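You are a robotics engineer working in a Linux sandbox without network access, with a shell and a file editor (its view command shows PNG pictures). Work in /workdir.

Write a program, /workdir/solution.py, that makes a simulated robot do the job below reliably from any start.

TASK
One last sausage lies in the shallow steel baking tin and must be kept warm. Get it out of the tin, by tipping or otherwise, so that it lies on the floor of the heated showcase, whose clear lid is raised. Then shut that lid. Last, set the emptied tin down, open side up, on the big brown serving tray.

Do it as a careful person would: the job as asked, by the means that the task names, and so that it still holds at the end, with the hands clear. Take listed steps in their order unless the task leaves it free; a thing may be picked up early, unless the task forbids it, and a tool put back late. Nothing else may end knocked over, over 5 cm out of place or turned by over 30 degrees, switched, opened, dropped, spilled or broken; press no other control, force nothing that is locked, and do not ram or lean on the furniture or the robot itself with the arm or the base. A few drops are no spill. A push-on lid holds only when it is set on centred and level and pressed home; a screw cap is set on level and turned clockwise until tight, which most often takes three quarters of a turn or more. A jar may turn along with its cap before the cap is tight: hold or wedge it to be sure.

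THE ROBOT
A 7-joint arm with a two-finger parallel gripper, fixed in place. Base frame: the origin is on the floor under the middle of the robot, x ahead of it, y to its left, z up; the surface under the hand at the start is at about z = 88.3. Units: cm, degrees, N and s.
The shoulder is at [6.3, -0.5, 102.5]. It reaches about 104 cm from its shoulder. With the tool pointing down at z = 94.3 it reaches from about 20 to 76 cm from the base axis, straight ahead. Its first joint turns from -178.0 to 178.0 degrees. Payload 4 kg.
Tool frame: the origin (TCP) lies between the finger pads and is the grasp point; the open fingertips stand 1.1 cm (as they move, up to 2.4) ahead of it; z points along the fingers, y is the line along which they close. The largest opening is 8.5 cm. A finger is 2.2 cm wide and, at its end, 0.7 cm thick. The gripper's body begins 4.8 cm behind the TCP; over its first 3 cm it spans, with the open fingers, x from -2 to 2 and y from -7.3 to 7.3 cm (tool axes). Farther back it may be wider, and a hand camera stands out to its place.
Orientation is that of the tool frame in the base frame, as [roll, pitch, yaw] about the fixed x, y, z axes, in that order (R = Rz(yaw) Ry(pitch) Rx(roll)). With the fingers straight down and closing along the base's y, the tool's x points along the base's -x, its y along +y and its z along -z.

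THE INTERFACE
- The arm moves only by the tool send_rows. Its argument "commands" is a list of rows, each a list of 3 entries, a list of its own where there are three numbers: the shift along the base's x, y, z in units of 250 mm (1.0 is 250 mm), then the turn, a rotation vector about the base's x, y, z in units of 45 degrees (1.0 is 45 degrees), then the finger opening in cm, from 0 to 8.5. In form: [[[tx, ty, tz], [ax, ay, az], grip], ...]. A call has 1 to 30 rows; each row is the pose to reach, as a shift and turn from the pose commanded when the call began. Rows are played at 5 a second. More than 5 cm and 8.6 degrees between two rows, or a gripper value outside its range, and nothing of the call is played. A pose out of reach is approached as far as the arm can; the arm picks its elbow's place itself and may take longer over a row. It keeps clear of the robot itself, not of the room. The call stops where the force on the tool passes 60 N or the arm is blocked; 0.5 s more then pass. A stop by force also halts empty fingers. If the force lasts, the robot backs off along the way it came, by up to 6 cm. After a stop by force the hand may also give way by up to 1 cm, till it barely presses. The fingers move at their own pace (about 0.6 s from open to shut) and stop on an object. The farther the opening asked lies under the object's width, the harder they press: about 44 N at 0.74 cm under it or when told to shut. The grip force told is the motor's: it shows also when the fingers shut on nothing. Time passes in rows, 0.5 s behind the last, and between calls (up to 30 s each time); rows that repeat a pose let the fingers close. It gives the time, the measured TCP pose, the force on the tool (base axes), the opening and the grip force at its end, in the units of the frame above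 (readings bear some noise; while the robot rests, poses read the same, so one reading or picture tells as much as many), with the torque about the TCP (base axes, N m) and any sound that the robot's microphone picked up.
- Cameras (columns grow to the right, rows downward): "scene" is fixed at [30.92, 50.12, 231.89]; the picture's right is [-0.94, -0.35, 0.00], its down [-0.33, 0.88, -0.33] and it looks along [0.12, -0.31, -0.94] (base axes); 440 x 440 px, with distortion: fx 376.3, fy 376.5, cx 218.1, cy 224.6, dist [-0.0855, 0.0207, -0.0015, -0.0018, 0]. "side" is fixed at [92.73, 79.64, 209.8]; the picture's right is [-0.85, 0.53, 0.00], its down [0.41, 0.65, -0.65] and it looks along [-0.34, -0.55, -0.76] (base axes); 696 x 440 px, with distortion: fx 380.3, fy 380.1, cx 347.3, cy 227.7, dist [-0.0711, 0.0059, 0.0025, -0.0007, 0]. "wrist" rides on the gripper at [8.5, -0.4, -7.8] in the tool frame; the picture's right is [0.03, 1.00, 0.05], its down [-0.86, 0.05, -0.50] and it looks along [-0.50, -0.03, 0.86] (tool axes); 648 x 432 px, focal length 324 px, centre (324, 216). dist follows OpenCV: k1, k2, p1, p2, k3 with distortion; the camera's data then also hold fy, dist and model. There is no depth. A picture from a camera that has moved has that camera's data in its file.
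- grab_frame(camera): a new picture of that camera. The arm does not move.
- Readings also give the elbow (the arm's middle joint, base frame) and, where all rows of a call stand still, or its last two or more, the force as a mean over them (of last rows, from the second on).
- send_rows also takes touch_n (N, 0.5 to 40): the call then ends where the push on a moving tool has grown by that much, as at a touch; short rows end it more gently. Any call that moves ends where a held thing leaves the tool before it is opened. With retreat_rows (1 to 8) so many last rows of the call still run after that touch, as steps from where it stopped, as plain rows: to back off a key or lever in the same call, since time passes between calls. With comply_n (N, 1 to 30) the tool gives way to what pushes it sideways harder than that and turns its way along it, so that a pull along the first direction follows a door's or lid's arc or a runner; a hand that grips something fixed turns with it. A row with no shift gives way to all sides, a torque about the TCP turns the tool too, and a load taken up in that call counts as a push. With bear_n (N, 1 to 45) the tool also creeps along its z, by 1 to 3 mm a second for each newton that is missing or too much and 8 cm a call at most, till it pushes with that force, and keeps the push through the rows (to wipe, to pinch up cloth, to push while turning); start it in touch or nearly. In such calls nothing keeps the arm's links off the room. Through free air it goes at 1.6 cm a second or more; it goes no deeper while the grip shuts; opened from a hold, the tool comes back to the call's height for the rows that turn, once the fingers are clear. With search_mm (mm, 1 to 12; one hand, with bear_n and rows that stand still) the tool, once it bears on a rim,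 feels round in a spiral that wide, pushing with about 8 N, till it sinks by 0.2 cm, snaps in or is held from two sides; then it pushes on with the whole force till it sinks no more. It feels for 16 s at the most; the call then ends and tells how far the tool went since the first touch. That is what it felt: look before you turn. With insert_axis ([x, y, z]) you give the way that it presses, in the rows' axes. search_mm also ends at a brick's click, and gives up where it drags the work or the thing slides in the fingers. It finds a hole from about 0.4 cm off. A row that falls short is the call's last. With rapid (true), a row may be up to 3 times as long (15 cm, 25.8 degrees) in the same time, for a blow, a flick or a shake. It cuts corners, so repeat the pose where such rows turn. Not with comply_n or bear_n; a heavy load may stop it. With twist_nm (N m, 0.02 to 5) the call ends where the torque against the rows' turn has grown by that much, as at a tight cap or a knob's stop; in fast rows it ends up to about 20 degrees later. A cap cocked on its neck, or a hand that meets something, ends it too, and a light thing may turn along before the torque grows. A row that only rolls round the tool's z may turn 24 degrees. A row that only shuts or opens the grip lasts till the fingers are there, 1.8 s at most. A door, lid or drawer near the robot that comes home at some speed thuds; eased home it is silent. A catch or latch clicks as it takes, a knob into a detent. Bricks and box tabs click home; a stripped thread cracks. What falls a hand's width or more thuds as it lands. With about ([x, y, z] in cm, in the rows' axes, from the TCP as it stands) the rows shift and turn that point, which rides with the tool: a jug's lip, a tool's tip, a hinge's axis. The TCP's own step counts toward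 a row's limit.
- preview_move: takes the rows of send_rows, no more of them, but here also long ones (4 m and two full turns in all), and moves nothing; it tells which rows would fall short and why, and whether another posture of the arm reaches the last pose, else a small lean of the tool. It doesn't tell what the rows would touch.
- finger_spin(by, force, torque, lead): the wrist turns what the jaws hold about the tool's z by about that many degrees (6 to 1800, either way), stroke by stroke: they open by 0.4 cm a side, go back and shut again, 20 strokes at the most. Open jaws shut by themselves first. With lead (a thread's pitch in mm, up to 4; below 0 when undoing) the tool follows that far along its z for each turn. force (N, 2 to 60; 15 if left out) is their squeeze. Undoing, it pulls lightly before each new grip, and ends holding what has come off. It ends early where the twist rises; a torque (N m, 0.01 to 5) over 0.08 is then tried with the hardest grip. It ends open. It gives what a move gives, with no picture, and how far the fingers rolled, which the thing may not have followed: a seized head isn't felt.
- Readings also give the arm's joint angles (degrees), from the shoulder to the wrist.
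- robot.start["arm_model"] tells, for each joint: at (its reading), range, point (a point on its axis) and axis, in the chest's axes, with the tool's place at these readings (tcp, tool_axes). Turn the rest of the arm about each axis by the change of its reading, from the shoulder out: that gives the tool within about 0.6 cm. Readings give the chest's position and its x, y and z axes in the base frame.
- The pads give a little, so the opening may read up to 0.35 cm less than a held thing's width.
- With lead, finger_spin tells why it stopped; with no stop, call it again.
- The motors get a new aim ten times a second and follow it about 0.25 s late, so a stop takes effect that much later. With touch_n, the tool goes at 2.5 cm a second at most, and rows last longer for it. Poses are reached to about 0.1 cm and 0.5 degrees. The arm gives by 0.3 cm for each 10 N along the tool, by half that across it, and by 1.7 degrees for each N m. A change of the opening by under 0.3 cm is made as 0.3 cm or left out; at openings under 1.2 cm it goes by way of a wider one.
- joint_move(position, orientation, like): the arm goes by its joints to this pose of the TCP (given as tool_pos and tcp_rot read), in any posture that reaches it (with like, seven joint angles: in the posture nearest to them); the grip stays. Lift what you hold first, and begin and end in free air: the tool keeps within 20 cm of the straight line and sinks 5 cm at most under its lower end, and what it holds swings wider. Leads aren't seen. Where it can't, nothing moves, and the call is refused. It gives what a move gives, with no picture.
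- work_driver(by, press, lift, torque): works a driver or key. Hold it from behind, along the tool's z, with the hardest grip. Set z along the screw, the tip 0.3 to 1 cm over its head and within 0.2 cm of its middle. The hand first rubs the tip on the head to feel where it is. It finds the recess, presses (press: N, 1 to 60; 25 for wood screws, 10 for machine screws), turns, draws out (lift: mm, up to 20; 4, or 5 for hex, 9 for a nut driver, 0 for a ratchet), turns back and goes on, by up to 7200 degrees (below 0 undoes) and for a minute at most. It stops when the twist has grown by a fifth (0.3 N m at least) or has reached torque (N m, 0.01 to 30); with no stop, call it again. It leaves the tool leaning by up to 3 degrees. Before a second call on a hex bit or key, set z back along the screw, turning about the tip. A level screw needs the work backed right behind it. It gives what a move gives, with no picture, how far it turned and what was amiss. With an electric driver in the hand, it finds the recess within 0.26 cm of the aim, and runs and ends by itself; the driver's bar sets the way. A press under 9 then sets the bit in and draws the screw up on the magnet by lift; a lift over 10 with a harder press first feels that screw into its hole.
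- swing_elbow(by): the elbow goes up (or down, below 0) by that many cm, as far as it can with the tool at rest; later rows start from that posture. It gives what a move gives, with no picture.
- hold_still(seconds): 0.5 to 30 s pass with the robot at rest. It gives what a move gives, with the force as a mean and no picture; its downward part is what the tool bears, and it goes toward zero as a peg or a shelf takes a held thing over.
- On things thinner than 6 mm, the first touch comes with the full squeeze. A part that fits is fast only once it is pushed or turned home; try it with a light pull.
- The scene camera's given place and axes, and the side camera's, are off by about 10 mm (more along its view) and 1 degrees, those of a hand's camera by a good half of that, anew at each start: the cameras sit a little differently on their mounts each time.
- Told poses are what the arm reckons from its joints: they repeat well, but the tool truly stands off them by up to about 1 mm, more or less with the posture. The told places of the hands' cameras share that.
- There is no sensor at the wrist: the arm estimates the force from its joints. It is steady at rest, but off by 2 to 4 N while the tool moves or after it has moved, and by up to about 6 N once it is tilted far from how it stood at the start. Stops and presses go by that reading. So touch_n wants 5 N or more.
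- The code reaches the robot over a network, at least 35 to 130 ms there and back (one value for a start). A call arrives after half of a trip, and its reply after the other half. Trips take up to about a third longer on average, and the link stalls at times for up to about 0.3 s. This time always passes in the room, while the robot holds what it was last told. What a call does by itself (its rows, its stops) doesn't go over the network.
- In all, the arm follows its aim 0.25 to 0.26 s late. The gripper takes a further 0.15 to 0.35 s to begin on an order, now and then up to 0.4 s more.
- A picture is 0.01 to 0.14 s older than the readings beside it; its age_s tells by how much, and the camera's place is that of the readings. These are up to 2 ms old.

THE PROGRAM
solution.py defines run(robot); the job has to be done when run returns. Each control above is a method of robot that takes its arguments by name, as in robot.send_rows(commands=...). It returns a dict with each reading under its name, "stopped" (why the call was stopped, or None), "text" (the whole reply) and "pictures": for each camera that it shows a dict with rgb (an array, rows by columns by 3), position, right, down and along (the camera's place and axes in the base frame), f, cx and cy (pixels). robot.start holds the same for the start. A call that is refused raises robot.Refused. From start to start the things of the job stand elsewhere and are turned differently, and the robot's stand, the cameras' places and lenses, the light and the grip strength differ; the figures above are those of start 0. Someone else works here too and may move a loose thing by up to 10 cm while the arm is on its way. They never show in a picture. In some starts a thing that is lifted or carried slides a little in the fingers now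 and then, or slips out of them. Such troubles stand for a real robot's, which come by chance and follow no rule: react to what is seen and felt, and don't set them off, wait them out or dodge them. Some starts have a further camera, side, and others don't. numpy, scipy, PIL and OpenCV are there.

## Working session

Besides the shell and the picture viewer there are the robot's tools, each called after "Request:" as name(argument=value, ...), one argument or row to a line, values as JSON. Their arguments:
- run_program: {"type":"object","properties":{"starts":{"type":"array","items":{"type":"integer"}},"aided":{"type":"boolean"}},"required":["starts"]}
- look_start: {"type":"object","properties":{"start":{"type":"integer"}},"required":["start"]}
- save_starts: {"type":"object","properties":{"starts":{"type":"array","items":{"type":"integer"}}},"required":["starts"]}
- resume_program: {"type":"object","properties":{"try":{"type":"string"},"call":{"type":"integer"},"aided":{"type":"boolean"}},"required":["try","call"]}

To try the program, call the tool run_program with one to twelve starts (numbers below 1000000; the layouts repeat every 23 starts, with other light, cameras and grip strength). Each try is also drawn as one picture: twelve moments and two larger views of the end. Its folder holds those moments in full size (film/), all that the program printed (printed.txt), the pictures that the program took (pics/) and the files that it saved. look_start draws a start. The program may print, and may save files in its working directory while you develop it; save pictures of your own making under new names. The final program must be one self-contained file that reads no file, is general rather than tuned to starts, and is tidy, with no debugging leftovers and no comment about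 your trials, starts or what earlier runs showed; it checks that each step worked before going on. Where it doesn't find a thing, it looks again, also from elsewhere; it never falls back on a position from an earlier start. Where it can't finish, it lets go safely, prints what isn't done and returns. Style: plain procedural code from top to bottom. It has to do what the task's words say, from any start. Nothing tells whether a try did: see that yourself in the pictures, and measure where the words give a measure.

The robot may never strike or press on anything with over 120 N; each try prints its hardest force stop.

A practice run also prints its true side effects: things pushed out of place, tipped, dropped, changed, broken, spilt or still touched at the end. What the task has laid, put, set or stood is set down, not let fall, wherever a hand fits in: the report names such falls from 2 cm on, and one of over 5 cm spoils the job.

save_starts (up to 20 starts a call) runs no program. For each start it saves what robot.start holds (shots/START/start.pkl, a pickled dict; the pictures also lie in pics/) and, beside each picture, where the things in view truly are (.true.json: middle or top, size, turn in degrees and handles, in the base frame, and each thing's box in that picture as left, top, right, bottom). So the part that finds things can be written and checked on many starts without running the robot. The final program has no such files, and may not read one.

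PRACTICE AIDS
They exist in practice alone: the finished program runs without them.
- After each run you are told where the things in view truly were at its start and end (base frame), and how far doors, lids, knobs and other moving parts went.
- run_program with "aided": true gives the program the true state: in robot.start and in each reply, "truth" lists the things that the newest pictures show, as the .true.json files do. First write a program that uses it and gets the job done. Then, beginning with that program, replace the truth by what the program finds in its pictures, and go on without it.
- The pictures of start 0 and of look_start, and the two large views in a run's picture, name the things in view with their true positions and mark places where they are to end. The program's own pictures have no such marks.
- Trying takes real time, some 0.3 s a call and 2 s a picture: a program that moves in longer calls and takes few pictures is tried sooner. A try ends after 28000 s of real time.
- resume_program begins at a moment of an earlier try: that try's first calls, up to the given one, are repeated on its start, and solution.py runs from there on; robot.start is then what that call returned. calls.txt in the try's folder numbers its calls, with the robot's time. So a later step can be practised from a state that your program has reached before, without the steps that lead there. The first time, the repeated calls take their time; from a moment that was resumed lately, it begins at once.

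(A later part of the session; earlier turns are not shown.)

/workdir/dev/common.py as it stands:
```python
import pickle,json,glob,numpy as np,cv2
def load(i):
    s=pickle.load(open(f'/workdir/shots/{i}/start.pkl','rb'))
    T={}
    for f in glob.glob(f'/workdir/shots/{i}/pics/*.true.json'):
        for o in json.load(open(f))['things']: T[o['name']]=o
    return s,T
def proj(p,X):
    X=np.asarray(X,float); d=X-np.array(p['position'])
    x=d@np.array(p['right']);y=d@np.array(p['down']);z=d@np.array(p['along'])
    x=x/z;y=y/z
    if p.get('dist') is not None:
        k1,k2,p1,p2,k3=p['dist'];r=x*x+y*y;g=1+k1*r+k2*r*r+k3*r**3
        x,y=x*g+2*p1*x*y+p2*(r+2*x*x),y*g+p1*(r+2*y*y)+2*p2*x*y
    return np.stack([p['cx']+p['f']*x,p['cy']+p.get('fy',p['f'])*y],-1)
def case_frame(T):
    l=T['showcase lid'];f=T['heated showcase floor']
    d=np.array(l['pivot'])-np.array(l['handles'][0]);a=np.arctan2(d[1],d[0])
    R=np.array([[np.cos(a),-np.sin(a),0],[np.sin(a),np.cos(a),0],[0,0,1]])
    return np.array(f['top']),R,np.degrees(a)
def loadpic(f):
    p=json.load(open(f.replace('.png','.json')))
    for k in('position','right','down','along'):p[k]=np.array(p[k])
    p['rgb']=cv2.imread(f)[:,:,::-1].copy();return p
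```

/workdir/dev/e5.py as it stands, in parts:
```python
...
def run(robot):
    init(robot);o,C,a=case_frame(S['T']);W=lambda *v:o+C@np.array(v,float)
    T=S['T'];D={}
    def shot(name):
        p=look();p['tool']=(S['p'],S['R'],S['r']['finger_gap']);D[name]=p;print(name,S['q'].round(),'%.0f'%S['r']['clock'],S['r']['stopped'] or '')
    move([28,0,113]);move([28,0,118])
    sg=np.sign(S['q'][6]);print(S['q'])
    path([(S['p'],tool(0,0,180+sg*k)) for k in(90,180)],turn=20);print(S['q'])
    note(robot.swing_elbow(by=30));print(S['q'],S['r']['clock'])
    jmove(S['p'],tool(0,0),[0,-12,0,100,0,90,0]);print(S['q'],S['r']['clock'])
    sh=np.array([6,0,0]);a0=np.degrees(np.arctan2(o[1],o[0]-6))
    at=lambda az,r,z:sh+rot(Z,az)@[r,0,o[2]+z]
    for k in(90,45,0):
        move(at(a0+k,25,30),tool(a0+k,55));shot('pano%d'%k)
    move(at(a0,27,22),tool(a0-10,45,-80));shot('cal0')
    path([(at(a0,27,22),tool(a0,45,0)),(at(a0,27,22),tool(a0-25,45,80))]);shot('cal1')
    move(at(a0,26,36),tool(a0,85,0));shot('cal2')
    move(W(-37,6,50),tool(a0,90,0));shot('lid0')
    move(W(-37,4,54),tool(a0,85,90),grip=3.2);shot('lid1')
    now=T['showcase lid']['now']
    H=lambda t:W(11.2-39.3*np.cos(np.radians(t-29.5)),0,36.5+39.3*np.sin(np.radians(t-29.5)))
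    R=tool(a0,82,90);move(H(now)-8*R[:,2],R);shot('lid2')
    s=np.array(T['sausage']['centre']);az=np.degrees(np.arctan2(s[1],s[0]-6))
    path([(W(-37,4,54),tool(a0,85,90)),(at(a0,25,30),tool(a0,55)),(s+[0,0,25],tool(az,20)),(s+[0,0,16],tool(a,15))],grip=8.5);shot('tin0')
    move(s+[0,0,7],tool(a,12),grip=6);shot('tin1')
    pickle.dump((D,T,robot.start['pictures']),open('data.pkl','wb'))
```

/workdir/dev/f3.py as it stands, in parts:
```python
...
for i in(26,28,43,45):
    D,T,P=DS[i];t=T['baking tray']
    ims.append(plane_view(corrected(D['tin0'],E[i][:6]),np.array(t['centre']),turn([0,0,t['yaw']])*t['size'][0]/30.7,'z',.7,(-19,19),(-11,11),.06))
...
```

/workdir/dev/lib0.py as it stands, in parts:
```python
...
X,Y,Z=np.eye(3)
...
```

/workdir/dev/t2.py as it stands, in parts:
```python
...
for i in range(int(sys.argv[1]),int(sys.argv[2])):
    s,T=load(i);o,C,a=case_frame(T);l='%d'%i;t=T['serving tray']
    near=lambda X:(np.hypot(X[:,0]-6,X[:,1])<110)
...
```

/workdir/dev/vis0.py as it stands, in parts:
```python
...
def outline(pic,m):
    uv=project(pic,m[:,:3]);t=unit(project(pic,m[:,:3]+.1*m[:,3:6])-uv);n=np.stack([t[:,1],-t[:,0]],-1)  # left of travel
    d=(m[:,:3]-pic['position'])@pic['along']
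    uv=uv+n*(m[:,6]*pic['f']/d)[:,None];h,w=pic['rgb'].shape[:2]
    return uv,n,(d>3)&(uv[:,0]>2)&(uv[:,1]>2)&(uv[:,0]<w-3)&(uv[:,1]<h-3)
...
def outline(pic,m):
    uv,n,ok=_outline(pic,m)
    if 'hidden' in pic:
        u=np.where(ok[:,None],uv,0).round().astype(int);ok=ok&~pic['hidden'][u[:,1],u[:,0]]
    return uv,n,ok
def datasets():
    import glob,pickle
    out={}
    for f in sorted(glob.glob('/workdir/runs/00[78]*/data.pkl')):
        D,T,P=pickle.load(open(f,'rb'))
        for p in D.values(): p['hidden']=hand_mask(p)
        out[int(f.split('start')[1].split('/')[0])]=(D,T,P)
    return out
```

View /workdir/dev/out/m1.png

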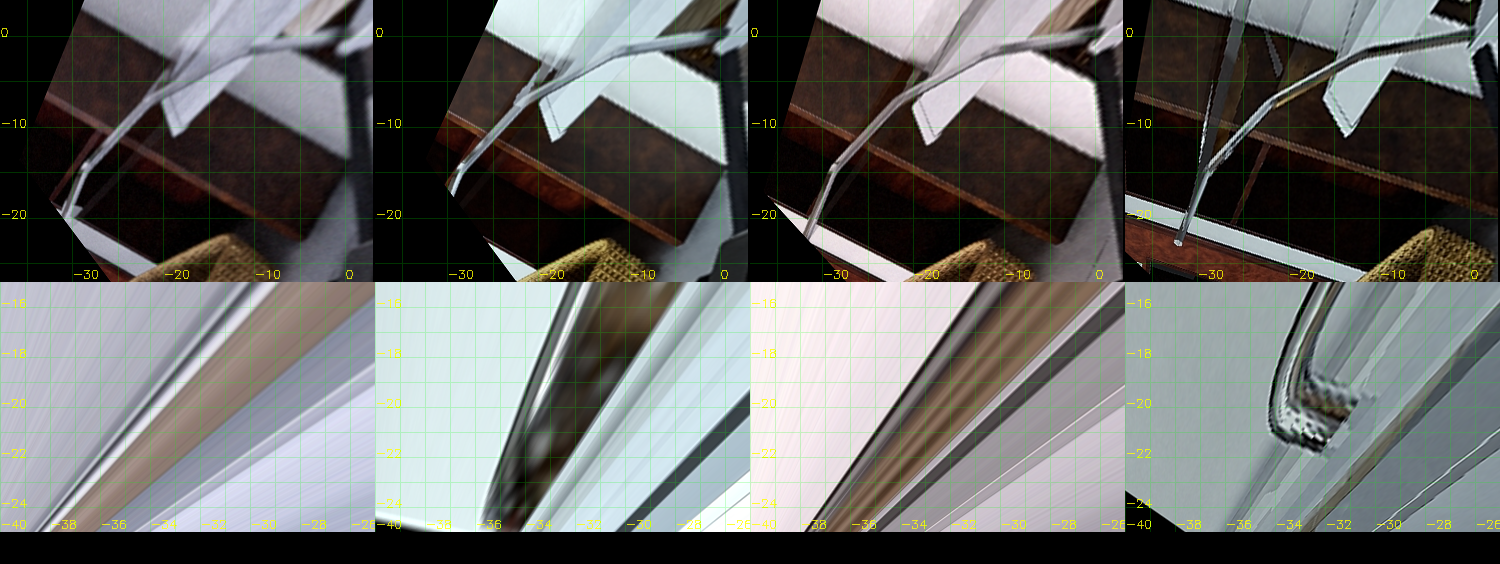

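```bash
cd /workdir/dev; ls; mkdir -p src; cat > src/1_head.py <<'E'
"""Lay the sausage in the heated showcase, shut the lid and set the tin on the serving tray.

Lengths are in cm, angles in degrees. A "pose" is a pair (position, rotation matrix). A "fit" is
the vector [x, y, z, roll, pitch, yaw, scale] that puts the outline of a thing where it is seen.
The showcase's own frame lies on its floor, x towards its back wall and y to the left.
"""
from itertools import product
from types import SimpleNamespace

import cv2
import numpy as np
from scipy.ndimage import map_coordinates
from scipy.optimize import least_squares
from scipy.spatial.transform import Rotation

UP = np.array([0.0, 0.0, 1.0])
RANDOM = np.random.default_rng(1)

UPPER_ARM, FOREARM, WRIST_TO_TCP = 42.1, 31.4, 31.0
WRIST_NEAREST, WRIST_FARTHEST = 25.8, 72.4          # from the shoulder

FLOOR_HEIGHT = 8.5                                  # the showcase's floor over the counter
HINGE = np.array([11.2, 0.0, 36.4])
HANDLE = np.array([-34.23, 0.0, -19.45])            # from the hinge, with the lid shut
LID_PROFILE = np.array([(0, 0), (-11, -1.8), (-21.3, -7), (-28.8, -14.6), (-32, -22.8)])
CASE_BOXES = np.array([
    [(-21, -31, -8.5), (25, 31, 0)],                # base
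    [(-24.5, -24, -5.5), (-21, -20, -1.5)],         # heat dial
    [(-21, -31, 0), (-19.6, 31, 12.6)],             # front glass
    [(-21, 29.5, 0), (-11, 31.6, 24)],              # side panes
    [(-11, 29.5, 0), (25, 31.6, 36.5)],
    [(-21, -31.6, 0), (-11, -29.5, 24)],
    [(-11, -31.6, 0), (25, -29.5, 36.5)],
    [(10.5, -31, 34.5), (25, 31, 37)],              # roof
    [(24, -31, 0), (25, 31, 36)]])                  # back wall

TIN_HALF, TIN_HEIGHT = np.array([8.05, 15.2]), 1.4  # at scale 1
TIN_WALL_LEAN, TIN_SAG = 20, 4                      # slope of its wall; droop in the fingers
TRAY_HALF, TRAY_HEIGHT = np.array([14.8, 20.1]), 1.8
TRAY_FLOOR, TRAY_BORDER = 0.5, 2.2
BOWL_RADIUS, BOWL_HEIGHT = 6.6, 5.5


class Setback(Exception):
    """A step did not go as it should."""


# ---------------------------------------------------------------- geometry

def unit(v):
    return v / np.maximum(np.linalg.norm(v, axis=-1, keepdims=True), 1e-9)


def wrap(angle):
    return (angle + 180) % 360 - 180


def turn(x=0.0, y=0.0, z=0.0):
    """Rotation matrix of a rotation vector."""
    return Rotation.from_rotvec([x, y, z], degrees=True).as_matrix()


def turn_between(first, second):
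    return Rotation.from_matrix(second @ first.T).as_rotvec(degrees=True)


def hand(heading, lean, roll=0.0, sway=0.0):
    """Tool axes for fingers that lean from straight down towards heading and sway to its left.

    With no roll the camera is on the side of the heading and the fingers close across it.
    """
    return turn(z=heading) @ turn(y=-lean) @ turn(x=180 + sway) @ turn(z=roll)


def pose_of(fit):
    return fit[:3], Rotation.from_euler("xyz", fit[3:6], degrees=True).as_matrix()


def to_base(fit, points):
    p, R = pose_of(fit)
    return np.asarray(points, float) @ R.T + p


def to_own(fit, points):
    p, R = pose_of(fit)
    return (points - p) @ R


def bearing(job, point):
    """Direction of a point, or of many, as seen from the shoulder."""
    d = point - job.shoulder
    return np.degrees(np.arctan2(d[..., 1], d[..., 0]))


def around(job, direction, radius, height):
    """The point in that direction from the shoulder, so far out and so high over the counter."""
    return turn(z=direction) @ [radius, 0, 0] + [*job.shoulder[:2], job.counter + height]


def lid_fit(job, angle):
    return np.array([*to_base(job.case, HINGE), 0, angle, job.case[5], 1])


def fingertip(gap):
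    """How far the fingertips stand ahead of the TCP."""
    return 2.4 - 1.3 * (gap / 8.5) ** 3


def finger_balls(gap):
    """Balls (x, y, z, radius) that fill both fingers, in tool axes."""
    y, z = gap / 2, fingertip(gap)
    one = np.array([(-0.6, y + 0.4, z - 0.5, 0.6), (0.6, y + 0.4, z - 0.5, 0.6),
                    (0, y + 0.6, z - 1.7, 1.2), (0, y + 0.9, z - 3.3, 1.5), (0, y + 1.4, z - 5.2, 2.0),
                    (0, 0.6 * y + 2.8, -5.8, 2.3), (0, 0.5 * y + 1, -5.8, 2.2)])
    return np.vstack([one, one * [1, -1, 1, 1]])


def hand_balls(gap):
    """Balls that fill the fingers, the wrist and the hand camera."""
    wrist = [(0, 0, z, 4.2) for z in (-9, -13, -17, -21, -25)] + [(0, 0, -WRIST_TO_TCP, 5.8)]
    camera = [(8.2, 0, -9, 3.2), (5, -2.5, -17, 3.2), (5, 2.5, -17, 3.2)]
    return np.vstack([finger_balls(gap), wrist, camera])


# ---------------------------------------------------------------- outlines of the things

def edge(corners, sided=False, spacing=2.0, radius=0.0):
    """Rows (point, direction, radius, sided) along a line. A sided edge is brighter on its left."""
    corners = np.array(corners, float)
    rows = []
    for a, b in zip(corners, corners[1:]):
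        count = max(1, round(np.linalg.norm(b - a) / spacing))
        rows += [[*(a + (b - a) * (k + 0.5) / count), *unit(b - a), radius, sided] for k in range(count)]
    return np.array(rows)


def dark_bar(ends, radius, spacing):
    return np.vstack([edge(ends, True, spacing, radius), edge(ends[::-1], True, spacing, radius)])


def rounded_rim(half, radius, height):
    """The corners of a rounded rectangle, clockwise as seen from above."""
    points = []
    for quarter, signs in enumerate([(1, 1), (-1, 1), (-1, -1), (1, -1)]):
        for angle in np.radians(90 * quarter + np.linspace(0, 90, 5)):
            points.append([*((half - radius) * signs + radius * np.array([np.cos(angle), np.sin(angle)])),
                           height])
    return (points + points[:1])[::-1]


def front_panel(left, right, low, high):
    """The corners of a rectangle on the showcase's front, anticlockwise."""
    return [(-21, left, low), (-21, right, low), (-21, right, high), (-21, left, high), (-21, left, low)]


CASE_SHARP = np.vstack([
    edge(front_panel(31, -31, -7, 0), True, 2.5),
    edge(front_panel(-4.57, -11.43, -4.86, -2.14)[::-1], True, 1.4),            # clock display
    edge([(24, 31, 30), (24, 31, 0), (24, -31, 0), (24, -31, 30)], True, 3.5),  # back wall
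    *[dark_bar([(-18, y, 13.7), (8, y, 32.3)], 0.86, 2.5) for y in (-30.7, 30.7)]])
CASE_WHOLE = np.vstack([
    CASE_SHARP,
    *[edge([(25, 31, z), (-21, 31, z)], spacing=4) for z in (-7, 0)],
    edge([(-20.5, 31, 12), (-20.5, -31, 12)], spacing=4),
    edge([(11, 31, 36), (25, 31, 36), (25, -31, 36), (11, -31, 36), (11, 31, 36)], spacing=5)])
LID = np.vstack([
    dark_bar([HANDLE + (0, -6.5, 0), HANDLE + (0, 6.5, 0)], 0.5, 1.0),
    *[dark_bar([HANDLE + (1.1, y, -0.45), HANDLE + (3, y, -1.2)], 0.5, 0.4) for y in (-8, 8)],
    *[edge([(x, y, z) for x, z in LID_PROFILE[1:]], spacing=2) for y in (-30, 30)]])
TIN = edge(rounded_rim(TIN_HALF, 2.6, TIN_HEIGHT), spacing=1.8)
TRAY = edge(rounded_rim(TRAY_HALF, 2.5, TRAY_HEIGHT), True)
BOWL = edge([(BOWL_RADIUS * np.cos(a), BOWL_RADIUS * np.sin(a), BOWL_HEIGHT)
             for a in np.linspace(0, 2 * np.pi, 33)])


E
cat > src/2_vision.py <<'E'
# ---------------------------------------------------------------- pictures

def camera_axes(picture):
    return np.array([picture["right"], picture["down"], picture["along"]], float).T


def remounted(picture, error):
    """The picture with its camera shifted and turned by error, in the camera's own axes."""
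    axes = camera_axes(picture)
    right, down, along = (axes @ turn(*error[3:])).T
    return dict(picture, position=picture["position"] + axes @ error[:3], right=right, down=down, along=along)


def project(picture, points):
    """Pixels and depths of points."""
    x, y, depth = ((points - picture["position"]) @ camera_axes(picture)).T
    x, y = x / np.maximum(depth, 1), y / np.maximum(depth, 1)
    if picture.get("dist") is not None:
        k1, k2, p1, p2, k3 = picture["dist"]
        r = np.minimum(x * x + y * y, 2)
        gain = 1 + r * (k1 + r * (k2 + r * k3))
        x, y = (x * gain + 2 * p1 * x * y + p2 * (r + 2 * x * x),
                y * gain + 2 * p2 * x * y + p1 * (r + 2 * y * y))
    fx, fy = picture["f"], picture.get("fy") or picture["f"]
    return np.stack([picture["cx"] + fx * x, picture["cy"] + fy * y], -1), depth


def rays(picture, columns, rows):
    """Lines of sight of the hand camera's pixels."""
    x, y = (columns - picture["cx"]) / picture["f"], (rows - picture["cy"]) / picture["f"]
    return unit(np.stack([x, y, np.ones_like(x)], -1) @ camera_axes(picture).T)


def in_view(picture, pixels, depth):
    height, width = picture["rgb"].shape[:2]
    seen = (depth > 3) & (pixels > 2).all(1) & (pixels < [width - 3, height - 3]).all(1)
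    if "hidden" in picture:
        columns, rows = np.where(seen, pixels.T, 0).astype(int)
        seen &= ~picture["hidden"][rows, columns]
    return seen


def hidden_by(picture, pose, balls):
    """Mask of the pixels that balls, given in tool axes, cover."""
    height, width = picture["rgb"].shape[:2]
    rows, columns = np.mgrid[0:height:3, 0:width:3]
    centres = balls[:, :3] @ pose[1].T + pose[0] - picture["position"]
    ahead = np.maximum(rays(picture, columns, rows) @ centres.T, 0)
    covered = ((centres ** 2).sum(1) - ahead ** 2 < (balls[:, 3] + 0.5) ** 2).any(-1)
    return cv2.resize(covered.astype(np.uint8), (width, height)) > 0


def snapshot(job):
    """A picture of the hand camera, corrected for its mount, with the fingers masked."""
    picture = remounted(job.robot.grab_frame(camera="wrist")["pictures"]["wrist"], job.mount)
    picture["hidden"] = hidden_by(picture, (job.p, job.R), finger_balls(job.gap))
    return picture


def placed(outline, fits):
    """The outline's rows in the base frame, for one fit after the other."""
    fits = np.atleast_2d(fits)
    back = Rotation.from_euler("xyz", fits[:, 3:6], degrees=True).inv().as_matrix()
    rows = np.tile(outline, (len(fits), 1, 1))
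    rows[..., :3] = outline[:, :3] @ back * fits[:, 6, None, None] + fits[:, None, :3]
    rows[..., 3:6] = outline[:, 3:6] @ back
    return rows.reshape(-1, 8)


def drawn(picture, rows):
    """Pixels of placed rows, their normals to the left, and which of them are in view."""
    pixels, depth = project(picture, rows[:, :3])
    along = unit(project(picture, rows[:, :3] + 0.1 * rows[:, 3:6])[0] - pixels)
    normals = along[:, ::-1] * [1, -1]
    pixels = pixels + normals * (rows[:, 6] * picture["f"] / np.maximum(depth, 1))[:, None]
    return pixels, normals, in_view(picture, pixels, depth)


def edge_maps(picture, reach):
    """How clear an edge lies within reach of each pixel: 16 sided directions, then 8 plain ones."""
    grey = cv2.GaussianBlur(np.log(picture["rgb"].astype(np.float32).mean(2) + 25), (0, 0), 1.0)
    gx, gy = cv2.Sobel(grey, -1, 1, 0) / 8, cv2.Sobel(grey, -1, 0, 1) / 8
    maps = []
    for angle in np.arange(16) * np.pi / 8:
        c, s = np.float32([np.cos(angle), np.sin(angle)])
        strength = np.maximum(0, gx * c + gy * s - 1.5 * abs(gy * c - gx * s)) ** 2
        maps.append(strength / (strength + 0.022 ** 2))
    maps += [np.maximum(maps[k], maps[k + 8]) for k in range(8)]
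    disc = cv2.getStructuringElement(cv2.MORPH_ELLIPSE, (2 * reach + 1,) * 2)
    maps = [cv2.GaussianBlur(cv2.dilate(m, disc), (0, 0), 0.5 * reach + 0.3) for m in maps]
    return np.array([m - 0.7 * cv2.blur(m, (8 * reach + 21,) * 2) for m in maps])


def agreement(outline, pictures, fits, slack):
    """For each fit, how well the pictures show the outline to within slack: 0 not at all, 1 fully."""
    total, count = np.zeros(len(fits)), np.zeros(len(fits))
    for picture in pictures:
        distance = np.linalg.norm(placed(outline, fits[0])[:, :3].mean(0) - picture["position"])
        maps = edge_maps(picture, int(min(12, 0.6 * slack * picture["f"] / distance)))
        for start in range(0, len(fits), 1000):
            part = slice(start, start + 1000)
            rows = placed(outline, fits[part])
            pixels, normals, seen = drawn(picture, rows)
            direction = np.round(np.arctan2(normals[:, 1], normals[:, 0]) * 8 / np.pi).astype(int)
            layer = np.where(rows[:, 7] > 0, direction % 16, 16 + direction % 8)
            u, v = np.where(seen, pixels.T, 0).round().astype(int)
            total[part] += (maps[layer, v, u] * seen).reshape(-1, len(outline)).mean(1)
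            count[part] += seen.reshape(-1, len(outline)).mean(1)
    return total / np.maximum(count + 0.2, 1.1)


def search(outline, pictures, middle, span, allowed=None, budget=30000):
    """The best fit within middle +- span, from coarse to fine, and its agreement."""
    middle, span = np.array(middle, float), np.array(span, float)
    size = np.sqrt((outline[:, :3] ** 2).sum(1).mean())
    step = np.array([1, 1, 1, 57 / size, 57 / size, 57 / size, 1 / size])
    slack = 0.3
    while (cells := np.prod(np.maximum(1, 2 * span / (step * slack)))) > budget:
        slack *= 1.2
    fits = middle + span * RANDOM.uniform(-1, 1, (int(min(budget, 200 + 4 * cells)), 7))
    keep = 300
    while True:
        if allowed:
            fits = fits[allowed(fits)]
        if not len(fits):
            return middle, 0.0
        scores = agreement(outline, pictures, fits, slack)
        fits = fits[np.argsort(-scores)]
        if slack < 0.15:
            return fits[0], scores.max()
        distinct = np.unique(np.round(fits / (1.5 * step * slack)), axis=0, return_index=True)[1]
        fits = fits[np.sort(distinct)][:keep]
        nearby = np.repeat(fits, 15, 0) + 0.45 * step * slack * RANDOM.normal(size=(15 * len(fits), 7))
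        fits = np.clip(np.vstack([fits, nearby]), middle - span, middle + span)
        slack, keep = 0.65 * slack, max(40, int(0.6 * keep))


def nearest_edges(picture, rows, reach):
    """For placed sided rows, the strongest edge within reach pixels across each."""
    grey = cv2.GaussianBlur(picture["rgb"].astype(np.float32).mean(2), (0, 0), 0.8)
    pixels, normals, seen = drawn(picture, rows)
    offsets = np.arange(-reach - 1, reach + 1.01, 0.25)
    line = pixels[:, None] + normals[:, None] * offsets[:, None]
    profile = map_coordinates(grey, [line[..., 1], line[..., 0]], order=1, mode="nearest")
    rise = profile[:, 8:] - profile[:, :-8]
    best = rise.argmax(1)
    seen &= (rise.max(1) > 4) & (best > 0) & (best < rise.shape[1] - 1)
    return pixels + normals * offsets[best + 4, None], normals, seen


def fit_case_and_mount(pictures, case):
    """The showcase's exact fit and the error of the hand camera's mount, from several views."""
    def unpack(x):
        return case + [*x[6:9], 0, 0, x[9], 0], x[:6]

    def views(x):
        fit, error = unpack(x)
        return [(remounted(picture, error), placed(CASE_SHARP, fit)) for picture in pictures]

    def misses(x):
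        off = np.concatenate([((drawn(*view)[0] - pixels) * normals).sum(1)[seen]
                              for view, (pixels, normals, seen) in zip(views(x), edges)])
        return np.r_[np.sign(off) * np.sqrt(np.log1p((4 * off / reach) ** 2)), x[:6] / 0.6, x[6:] / 3]

    x = np.zeros(10)
    for reach in (16, 10, 6, 4, 3, 3):
        edges = [nearest_edges(*view, reach) for view in views(x)]
        x = least_squares(misses, x, max_nfev=15).x
    return unpack(x)


def sausage_in(job, picture):
    """The red patch of a sausage's size and shape in a picture of the hand camera, or None."""
    rgb = cv2.GaussianBlur(picture["rgb"].astype(np.float32), (0, 0), 1.0) + 8
    pale = ~picture["hidden"] & (rgb.min(2) > 0.7 * rgb.max(2)) & (rgb.min(2) > 60)
    if pale.any():
        rgb /= np.median(rgb[pale], axis=0)
    red = (rgb[..., 0] > 0.46 * rgb.sum(2)) & ~picture["hidden"]
    red = cv2.morphologyEx(red.astype(np.uint8), cv2.MORPH_OPEN, np.ones((3, 3), np.uint8))
    count, labels, stats, _ = cv2.connectedComponentsWithStats(red)
    found = []
    for label in 1 + np.flatnonzero(stats[1:, cv2.CC_STAT_AREA] > 60):
        patch = labels == label
        rows, columns = np.nonzero(patch)
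        sight = rays(picture, columns, rows)
        if sight[:, 2].max() > -0.3:
            continue
        for inside, surface in ((True, job.case[2]), (False, job.counter + 0.2)):
            points = picture["position"] + sight * ((surface + 1.1 - picture["position"][2]) / sight[:, 2:])
            if (abs(to_own(job.case, points.mean(0))[:2] - [2, 0]) < [22, 30]).all():
                break
        spread, axes = np.linalg.eigh(np.cov(points[:, :2].T))
        width, length = np.sqrt(12 * spread)
        ring = (cv2.dilate(patch.astype(np.uint8), np.ones((17, 17), np.uint8)) > 0) & ~patch
        on_grey = (rgb[ring][:, 0] < 0.39 * rgb[ring].sum(1)).mean()
        oddness = abs(length - 9.3) / 2.8 + abs(width - 2.25) / 1.3 + 2 * max(0, 0.85 - on_grey)
        if oddness < 1:
            found.append(SimpleNamespace(middle=points.mean(0), width=width, inside=inside, oddness=oddness,
                                         heading=np.degrees(np.arctan2(axes[1, 1], axes[0, 1]))))
    return min(found, key=lambda sausage: sausage.oddness, default=None)


E
cat > t3.py <<'E'
import sys,pickle,glob,time
exec(open('src/1_head.py').read()+open('src/2_vision.py').read())
from common import case_frame
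np.set_printoptions(precision=2,suppress=True,linewidth=200)
for f in sorted(glob.glob('/workdir/runs/00[78]*/data.pkl'))[int(sys.argv[1])::2]:
    D,T,P=pickle.load(open(f,'rb'));o,C,a=case_frame(T);t0=time.time()
    for p in D.values(): p['hidden']=hidden_by(p,p['tool'][:2],finger_balls(p['tool'][2]))
    pics=[D[k] for k in('pano45','pano0','cal0','cal1','cal2')]
    x,s=search(CASE_SHARP,pics,[o[0]+4,o[1]-3,o[2]+1,0,0,a+2,1],[8,8,2.5,0,0,6,0])
    case,mount=fit_case_and_mount(pics,x)
    D={k:remounted(p,mount) for k,p in D.items()}
    s2=agreement(CASE_SHARP,[remounted(p,mount) for p in pics],case[None],.1)[0]
    print(f[-16:-9],'case',case[:3]-o,'%.2f s %.2f %.2f'%(case[5]-a,s,s2),'%.0fs'%(time.time()-t0))
    job=SimpleNamespace(case=case,counter=case[2]-8.5,shoulder=np.array([6,0,102.5]))
    l='  saus w%.2f'%(T['sausage']['size'][1]*.229)
    for k,p in D.items():
        z=sausage_in(job,p)
        if z: l+=' %s:%.1f/w%.2f/o%.1f'%(k,np.linalg.norm(z.middle[:2]-T['sausage']['centre'][:2]),z.width,z.oddness)
    print(l)
    pano=[D[k] for k in('pano90','pano45','pano0')]
    def rep(n,x,s,t,ref): return ' %s %.1f %.1f %.3f s%.2f |'%(n,np.linalg.norm(x[:2]-t['centre'][:2]),(x[5]-t['yaw'])%180-90,x[6]*ref/t['size'][0],s)
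    near=lambda X:np.hypot(X[:,0]-6,X[:,1])<108
    l=' '+rep('tray',*search(TRAY,pano,[55,0,job.counter,0,0,0,1.03],[60,110,0,0,0,95,.1],near,100000),T['serving tray'],40.3)
    t=T['baking tray']
    l+=rep('tinP',*search(TIN,pano,[45,0,job.counter,0,0,0,1.03],[50,90,0,0,0,95,.1],near,100000),t,30.7)
    l+=rep('tin',*search(TIN,[D['tin0']],[*t['centre'][:2],job.counter,0,0,0,1.03],[14,14,0,0,0,95,.1]),t,30.7)
    x,s=search(BOWL,pano,[45,0,job.counter,0,0,0,1],[50,90,0,0,0,0,0],near);l+=' bowl %s s%.2f'%(to_own(case,x[:3])[:2].round(),s)
    print(l);l='  lid'
    for ks in(['lid1'],['lid1','lid2'],['lid0','lid1','lid2']):
        x,s=search(LID,[D[k] for k in ks],lid_fit(job,39),[0,0,0,0,41,0,0]);l+=' %.2f s%.2f |'%(x[4]-T['showcase lid']['now'],s)
    print(l,'%.0fs'%(time.time()-t0),flush=True)
E
export OMP_NUM_THREADS=1; python3 t3.py 0 > out/a.txt & python3 t3.py 1 > out/b.txt; wait; cat out/a.txt out/b.txt
```

```text
E.pkl
common.py
e0.npy
e1.py
e2.py
e3.py
e4.py
e5.py
e6.py
f1.py
f2.py
f3.py
f4.py
lib0.py
montage.py
o2.py
ortho.py
out
t1.py
t2.py
vis0.py
start24 case [-0.07 -0.13  0.19] -0.08 s 0.39 0.66 8s
  saus w2.04 pano45:0.3/w1.94/o0.6 tin0:0.0/w1.78/o0.7 tin1:0.3/w1.78/o0.9
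  tray 0.8 -1.5 0.988 s0.58 | tinP 0.1 0.5 0.987 s0.45 | tin 0.3 -0.2 0.979 s0.33 | bowl [-41.  71.] s0.56
  lid -0.34 s0.37 | -0.36 s0.46 | -0.36 s0.49 | 24s
start42 case [ 0.03 -0.03  0.11] -0.03 s 0.50 0.67 8s
  saus w2.24 pano45:0.2/w2.13/o0.2 tin0:0.1/w2.03/o0.4 tin1:0.1/w2.08/o0.5
  tray 0.4 0.3 0.999 s0.57 | tinP 0.1 0.1 0.989 s0.44 | tin 0.2 -0.3 0.991 s0.39 | bowl [-37.  59.] s0.63
  lid -0.00 s0.28 | -0.09 s0.43 | -0.09 s0.50 | 24s
start28 case [-0.07 -0.17  0.23] -0.10 s 0.52 0.65 8s
  saus w1.95 pano0:0.5/w1.95/o0.5 cal0:0.2/w1.85/o0.8 tin0:0.1/w1.78/o0.7 tin1:0.1/w1.81/o0.7
  tray 0.3 1.3 1.000 s0.58 | tinP 63.0 -89.2 0.942 s0.47 | tin 0.2 -0.3 0.993 s0.40 | bowl [-37.  59.] s0.52
  lid -0.40 s0.22 | -0.22 s0.46 | -0.23 s0.48 | 25s
start43 case [-0.15  0.03  0.07] 0.07 s 0.50 0.68 8s
  saus w1.95 pano45:0.5/w2.08/o0.4 tin0:0.2/w1.83/o0.6 tin1:0.1/w1.84/o0.8
  tray 0.5 1.0 0.997 s0.59 | tinP 75.6 0.1 0.966 s0.49 | tin 0.2 0.5 1.009 s0.35 | bowl [-38.  68.] s0.57
  lid 0.18 s0.22 | 0.00 s0.38 | -0.06 s0.38 | 24s
start45 case [ 0.1  -0.17 -0.03] -0.11 s 0.46 0.71 8s
  saus w2.11 pano90:95.8/w2.20/o0.9 pano45:0.2/w2.08/o0.3 tin0:0.1/w2.00/o0.2 tin1:0.1/w2.01/o0.3
  tray 0.3 -0.1 1.003 s0.58 | tinP 78.7 0.7 0.828 s0.52 | tin 0.4 0.3 0.995 s0.37 | bowl [-37.  61.] s0.59
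  lid 0.11 s0.29 | 0.11 s0.49 | 0.02 s0.44 | 25s
start39 case [0.06 0.08 0.11] -0.17 s 0.50 0.64 9s
  saus w2.02 pano0:0.4/w1.94/o0.4 cal0:0.2/w1.91/o0.5 cal1:0.6/w1.88/o0.6 tin0:0.1/w1.90/o0.4 tin1:0.1/w1.91/o0.5
  tray 0.3 -0.2 0.998 s0.60 | tinP 0.1 0.2 1.003 s0.47 | tin 0.1 -0.0 0.996 s0.40 | bowl [-34.  62.] s0.54
  lid 0.04 s0.38 | 0.10 s0.56 | 0.03 s0.53 | 26s
start26 case [-0.15 -0.23 -0.04] -0.31 s 0.46 0.71 8s
  saus w2.08 pano0:0.3/w1.94/o0.4 cal0:0.3/w1.92/o0.4 tin0:0.2/w1.92/o0.3 tin1:0.1/w1.94/o0.5
  tray 0.5 -0.8 0.997 s0.63 | tinP 81.9 -89.6 0.875 s0.58 | tin 0.3 -0.5 0.992 s0.34 | bowl [-36.  49.] s0.59
  lid -0.01 s0.24 | 0.06 s0.42 | -0.01 s0.44 | 24s
start37 case [-0.06  0.02  0.04] -0.07 s 0.45 0.68 8s
  saus w1.99 pano90:0.6/w2.09/o0.4 pano0:0.4/w1.97/o0.3 cal0:0.3/w2.04/o0.3 cal1:0.4/w1.90/o0.4 tin0:0.1/w1.90/o0.5 tin1:0.1/w1.89/o0.4
  tray 0.8 0.9 1.000 s0.60 | tinP 71.7 -0.5 0.952 s0.53 | tin 0.2 0.1 0.997 s0.39 | bowl [-38.  57.] s0.57
  lid 0.23 s0.37 | 0.08 s0.55 | 0.03 s0.60 | 24s
start44 case [-0.    0.04  0.16] -0.02 s 0.41 0.68 8s
  saus w2.24 pano45:0.4/w2.15/o0.3 tin0:0.1/w2.08/o0.4 tin1:0.1/w2.08/o0.5
  tray 0.7 -1.2 0.982 s0.55 | tinP 0.2 0.0 1.000 s0.47 | tin 0.1 -1.0 0.986 s0.42 | bowl [-36.  70.] s0.60
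  lid 0.16 s0.34 | -0.10 s0.51 | -0.19 s0.52 | 25s
```

```bash
cd /workdir && ls && ls dev dev/src runs && cat dev/src/1_head.py
```

```text
dev
pics
runs
shots
solution.py
start0
dev:
E.pkl
common.py
e0.npy
e1.py
e2.py
e3.py
e4.py
e5.py
e6.py
f1.py
f2.py
f3.py
f4.py
lib0.py
montage.py
o2.py
ortho.py
out
src
t1.py
t2.py
t3.py
vis0.py

dev/src:
1_head.py
2_vision.py

runs:
003_start0
004_start0
005_start0
006_start0
007_start24
007_start39
007_start42
008_start26
008_start28
008_start31
008_start37
008_start43
008_start44
008_start45
009_start31
"""Lay the sausage in the heated showcase, shut the lid and set the tin on the serving tray.

Lengths are in cm, angles in degrees. A "pose" is a pair (position, rotation matrix). A "fit" is
the vector [x, y, z, roll, pitch, yaw, scale] that puts the outline of a thing where it is seen.
The showcase's own frame lies on its floor, x towards its back wall and y to the left.
"""
from itertools import product
from types import SimpleNamespace

import cv2
import numpy as np
from scipy.ndimage import map_coordinates
from scipy.optimize import least_squares
from scipy.spatial.transform import Rotation

UP = np.array([0.0, 0.0, 1.0])
RANDOM = np.random.default_rng(1)

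UPPER_ARM, FOREARM, WRIST_TO_TCP = 42.1, 31.4, 31.0
WRIST_NEAREST, WRIST_FARTHEST = 25.8, 72.4          # from the shoulder

FLOOR_HEIGHT = 8.5                                  # the showcase's floor over the counter
HINGE = np.array([11.2, 0.0, 36.4])
HANDLE = np.array([-34.23, 0.0, -19.45])            # from the hinge, with the lid shut
LID_PROFILE = np.array([(0, 0), (-11, -1.8), (-21.3, -7), (-28.8, -14.6), (-32, -22.8)])
CASE_BOXES = np.array([
    [(-21, -31, -8.5), (25, 31, 0)],                # base
    [(-24.5, -24, -5.5), (-21, -20, -1.5)],         # heat dial
    [(-21, -31, 0), (-19.6, 31, 12.6)],             # front glass
    [(-21, 29.5, 0), (-11, 31.6, 24)],              # side panes
    [(-11, 29.5, 0), (25, 31.6, 36.5)],
    [(-21, -31.6, 0), (-11, -29.5, 24)],
    [(-11, -31.6, 0), (25, -29.5, 36.5)],
    [(10.5, -31, 34.5), (25, 31, 37)],              # roof
    [(24, -31, 0), (25, 31, 36)]])                  # back wall

TIN_HALF, TIN_HEIGHT = np.array([8.05, 15.2]), 1.4  # at scale 1
TIN_WALL_LEAN, TIN_SAG = 20, 4                      # slope of its wall; droop in the fingers
TRAY_HALF, TRAY_HEIGHT = np.array([14.8, 20.1]), 1.8
TRAY_FLOOR, TRAY_BORDER = 0.5, 2.2
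BOWL_RADIUS, BOWL_HEIGHT = 6.6, 5.5


class Setback(Exception):
    """A step did not go as it should."""


# ---------------------------------------------------------------- geometry

def unit(v):
    return v / np.maximum(np.linalg.norm(v, axis=-1, keepdims=True), 1e-9)


def wrap(angle):
    return (angle + 180) % 360 - 180


def turn(x=0.0, y=0.0, z=0.0):
    """Rotation matrix of a rotation vector."""
    return Rotation.from_rotvec([x, y, z], degrees=True).as_matrix()


def turn_between(first, second):
    return Rotation.from_matrix(second @ first.T).as_rotvec(degrees=True)


def hand(heading, lean, roll=0.0, sway=0.0):
    """Tool axes for fingers that lean from straight down towards heading and sway to its left.

    With no roll the camera is on the side of the heading and the fingers close across it.
    """
    return turn(z=heading) @ turn(y=-lean) @ turn(x=180 + sway) @ turn(z=roll)


def pose_of(fit):
    return fit[:3], Rotation.from_euler("xyz", fit[3:6], degrees=True).as_matrix()


def to_base(fit, points):
    p, R = pose_of(fit)
    return np.asarray(points, float) @ R.T + p


def to_own(fit, points):
    p, R = pose_of(fit)
    return (points - p) @ R


def bearing(job, point):
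    """Direction of a point, or of many, as seen from the shoulder."""
    d = point - job.shoulder
    return np.degrees(np.arctan2(d[..., 1], d[..., 0]))


def around(job, direction, radius, height):
    """The point in that direction from the shoulder, so far out and so high over the counter."""
    return turn(z=direction) @ [radius, 0, 0] + [*job.shoulder[:2], job.counter + height]


def lid_fit(job, angle):
    return np.array([*to_base(job.case, HINGE), 0, angle, job.case[5], 1])


def fingertip(gap):
    """How far the fingertips stand ahead of the TCP."""
    return 2.4 - 1.3 * (gap / 8.5) ** 3


def finger_balls(gap):
    """Balls (x, y, z, radius) that fill both fingers, in tool axes."""
    y, z = gap / 2, fingertip(gap)
    one = np.array([(-0.6, y + 0.4, z - 0.5, 0.6), (0.6, y + 0.4, z - 0.5, 0.6),
                    (0, y + 0.6, z - 1.7, 1.2), (0, y + 0.9, z - 3.3, 1.5), (0, y + 1.4, z - 5.2, 2.0),
                    (0, 0.6 * y + 2.8, -5.8, 2.3), (0, 0.5 * y + 1, -5.8, 2.2)])
    return np.vstack([one, one * [1, -1, 1, 1]])


def hand_balls(gap):
    """Balls that fill the fingers, the wrist and the hand camera."""
    wrist = [(0, 0, z, 4.2) for z in (-9, -13, -17, -21, -25)] + [(0, 0, -WRIST_TO_TCP, 5.8)]
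    camera = [(8.2, 0, -9, 3.2), (5, -2.5, -17, 3.2), (5, 2.5, -17, 3.2)]
    return np.vstack([finger_balls(gap), wrist, camera])


# ---------------------------------------------------------------- outlines of the things

def edge(corners, sided=False, spacing=2.0, radius=0.0):
    """Rows (point, direction, radius, sided) along a line. A sided edge is brighter on its left."""
    corners = np.array(corners, float)
    rows = []
    for a, b in zip(corners, corners[1:]):
        count = max(1, round(np.linalg.norm(b - a) / spacing))
        rows += [[*(a + (b - a) * (k + 0.5) / count), *unit(b - a), radius, sided] for k in range(count)]
    return np.array(rows)


def dark_bar(ends, radius, spacing):
    return np.vstack([edge(ends, True, spacing, radius), edge(ends[::-1], True, spacing, radius)])


def rounded_rim(half, radius, height):
    """The corners of a rounded rectangle, clockwise as seen from above."""
    points = []
    for quarter, signs in enumerate([(1, 1), (-1, 1), (-1, -1), (1, -1)]):
        for angle in np.radians(90 * quarter + np.linspace(0, 90, 5)):
            points.append([*((half - radius) * signs + radius * np.array([np.cos(angle), np.sin(angle)])),
                           height])
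    return (points + points[:1])[::-1]


def front_panel(left, right, low, high):
    """The corners of a rectangle on the showcase's front, anticlockwise."""
    return [(-21, left, low), (-21, right, low), (-21, right, high), (-21, left, high), (-21, left, low)]


CASE_SHARP = np.vstack([
    edge(front_panel(31, -31, -7, 0), True, 2.5),
    edge(front_panel(-4.57, -11.43, -4.86, -2.14)[::-1], True, 1.4),            # clock display
    edge([(24, 31, 30), (24, 31, 0), (24, -31, 0), (24, -31, 30)], True, 3.5),  # back wall
    *[dark_bar([(-18, y, 13.7), (8, y, 32.3)], 0.86, 2.5) for y in (-30.7, 30.7)]])
CASE_WHOLE = np.vstack([
    CASE_SHARP,
    *[edge([(25, 31, z), (-21, 31, z)], spacing=4) for z in (-7, 0)],
    edge([(-20.5, 31, 12), (-20.5, -31, 12)], spacing=4),
    edge([(11, 31, 36), (25, 31, 36), (25, -31, 36), (11, -31, 36), (11, 31, 36)], spacing=5)])
LID = np.vstack([
    dark_bar([HANDLE + (0, -6.5, 0), HANDLE + (0, 6.5, 0)], 0.5, 1.0),
    *[dark_bar([HANDLE + (1.1, y, -0.45), HANDLE + (3, y, -1.2)], 0.5, 0.4) for y in (-8, 8)],
    *[edge([(x, y, z) for x, z in LID_PROFILE[1:]], spacing=2) for y in (-30, 30)]])
TIN = edge(rounded_rim(TIN_HALF, 2.6, TIN_HEIGHT), spacing=1.8)
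TRAY = edge(rounded_rim(TRAY_HALF, 2.5, TRAY_HEIGHT), True)
BOWL = edge([(BOWL_RADIUS * np.cos(a), BOWL_RADIUS * np.sin(a), BOWL_HEIGHT)
             for a in np.linspace(0, 2 * np.pi, 33)])
```

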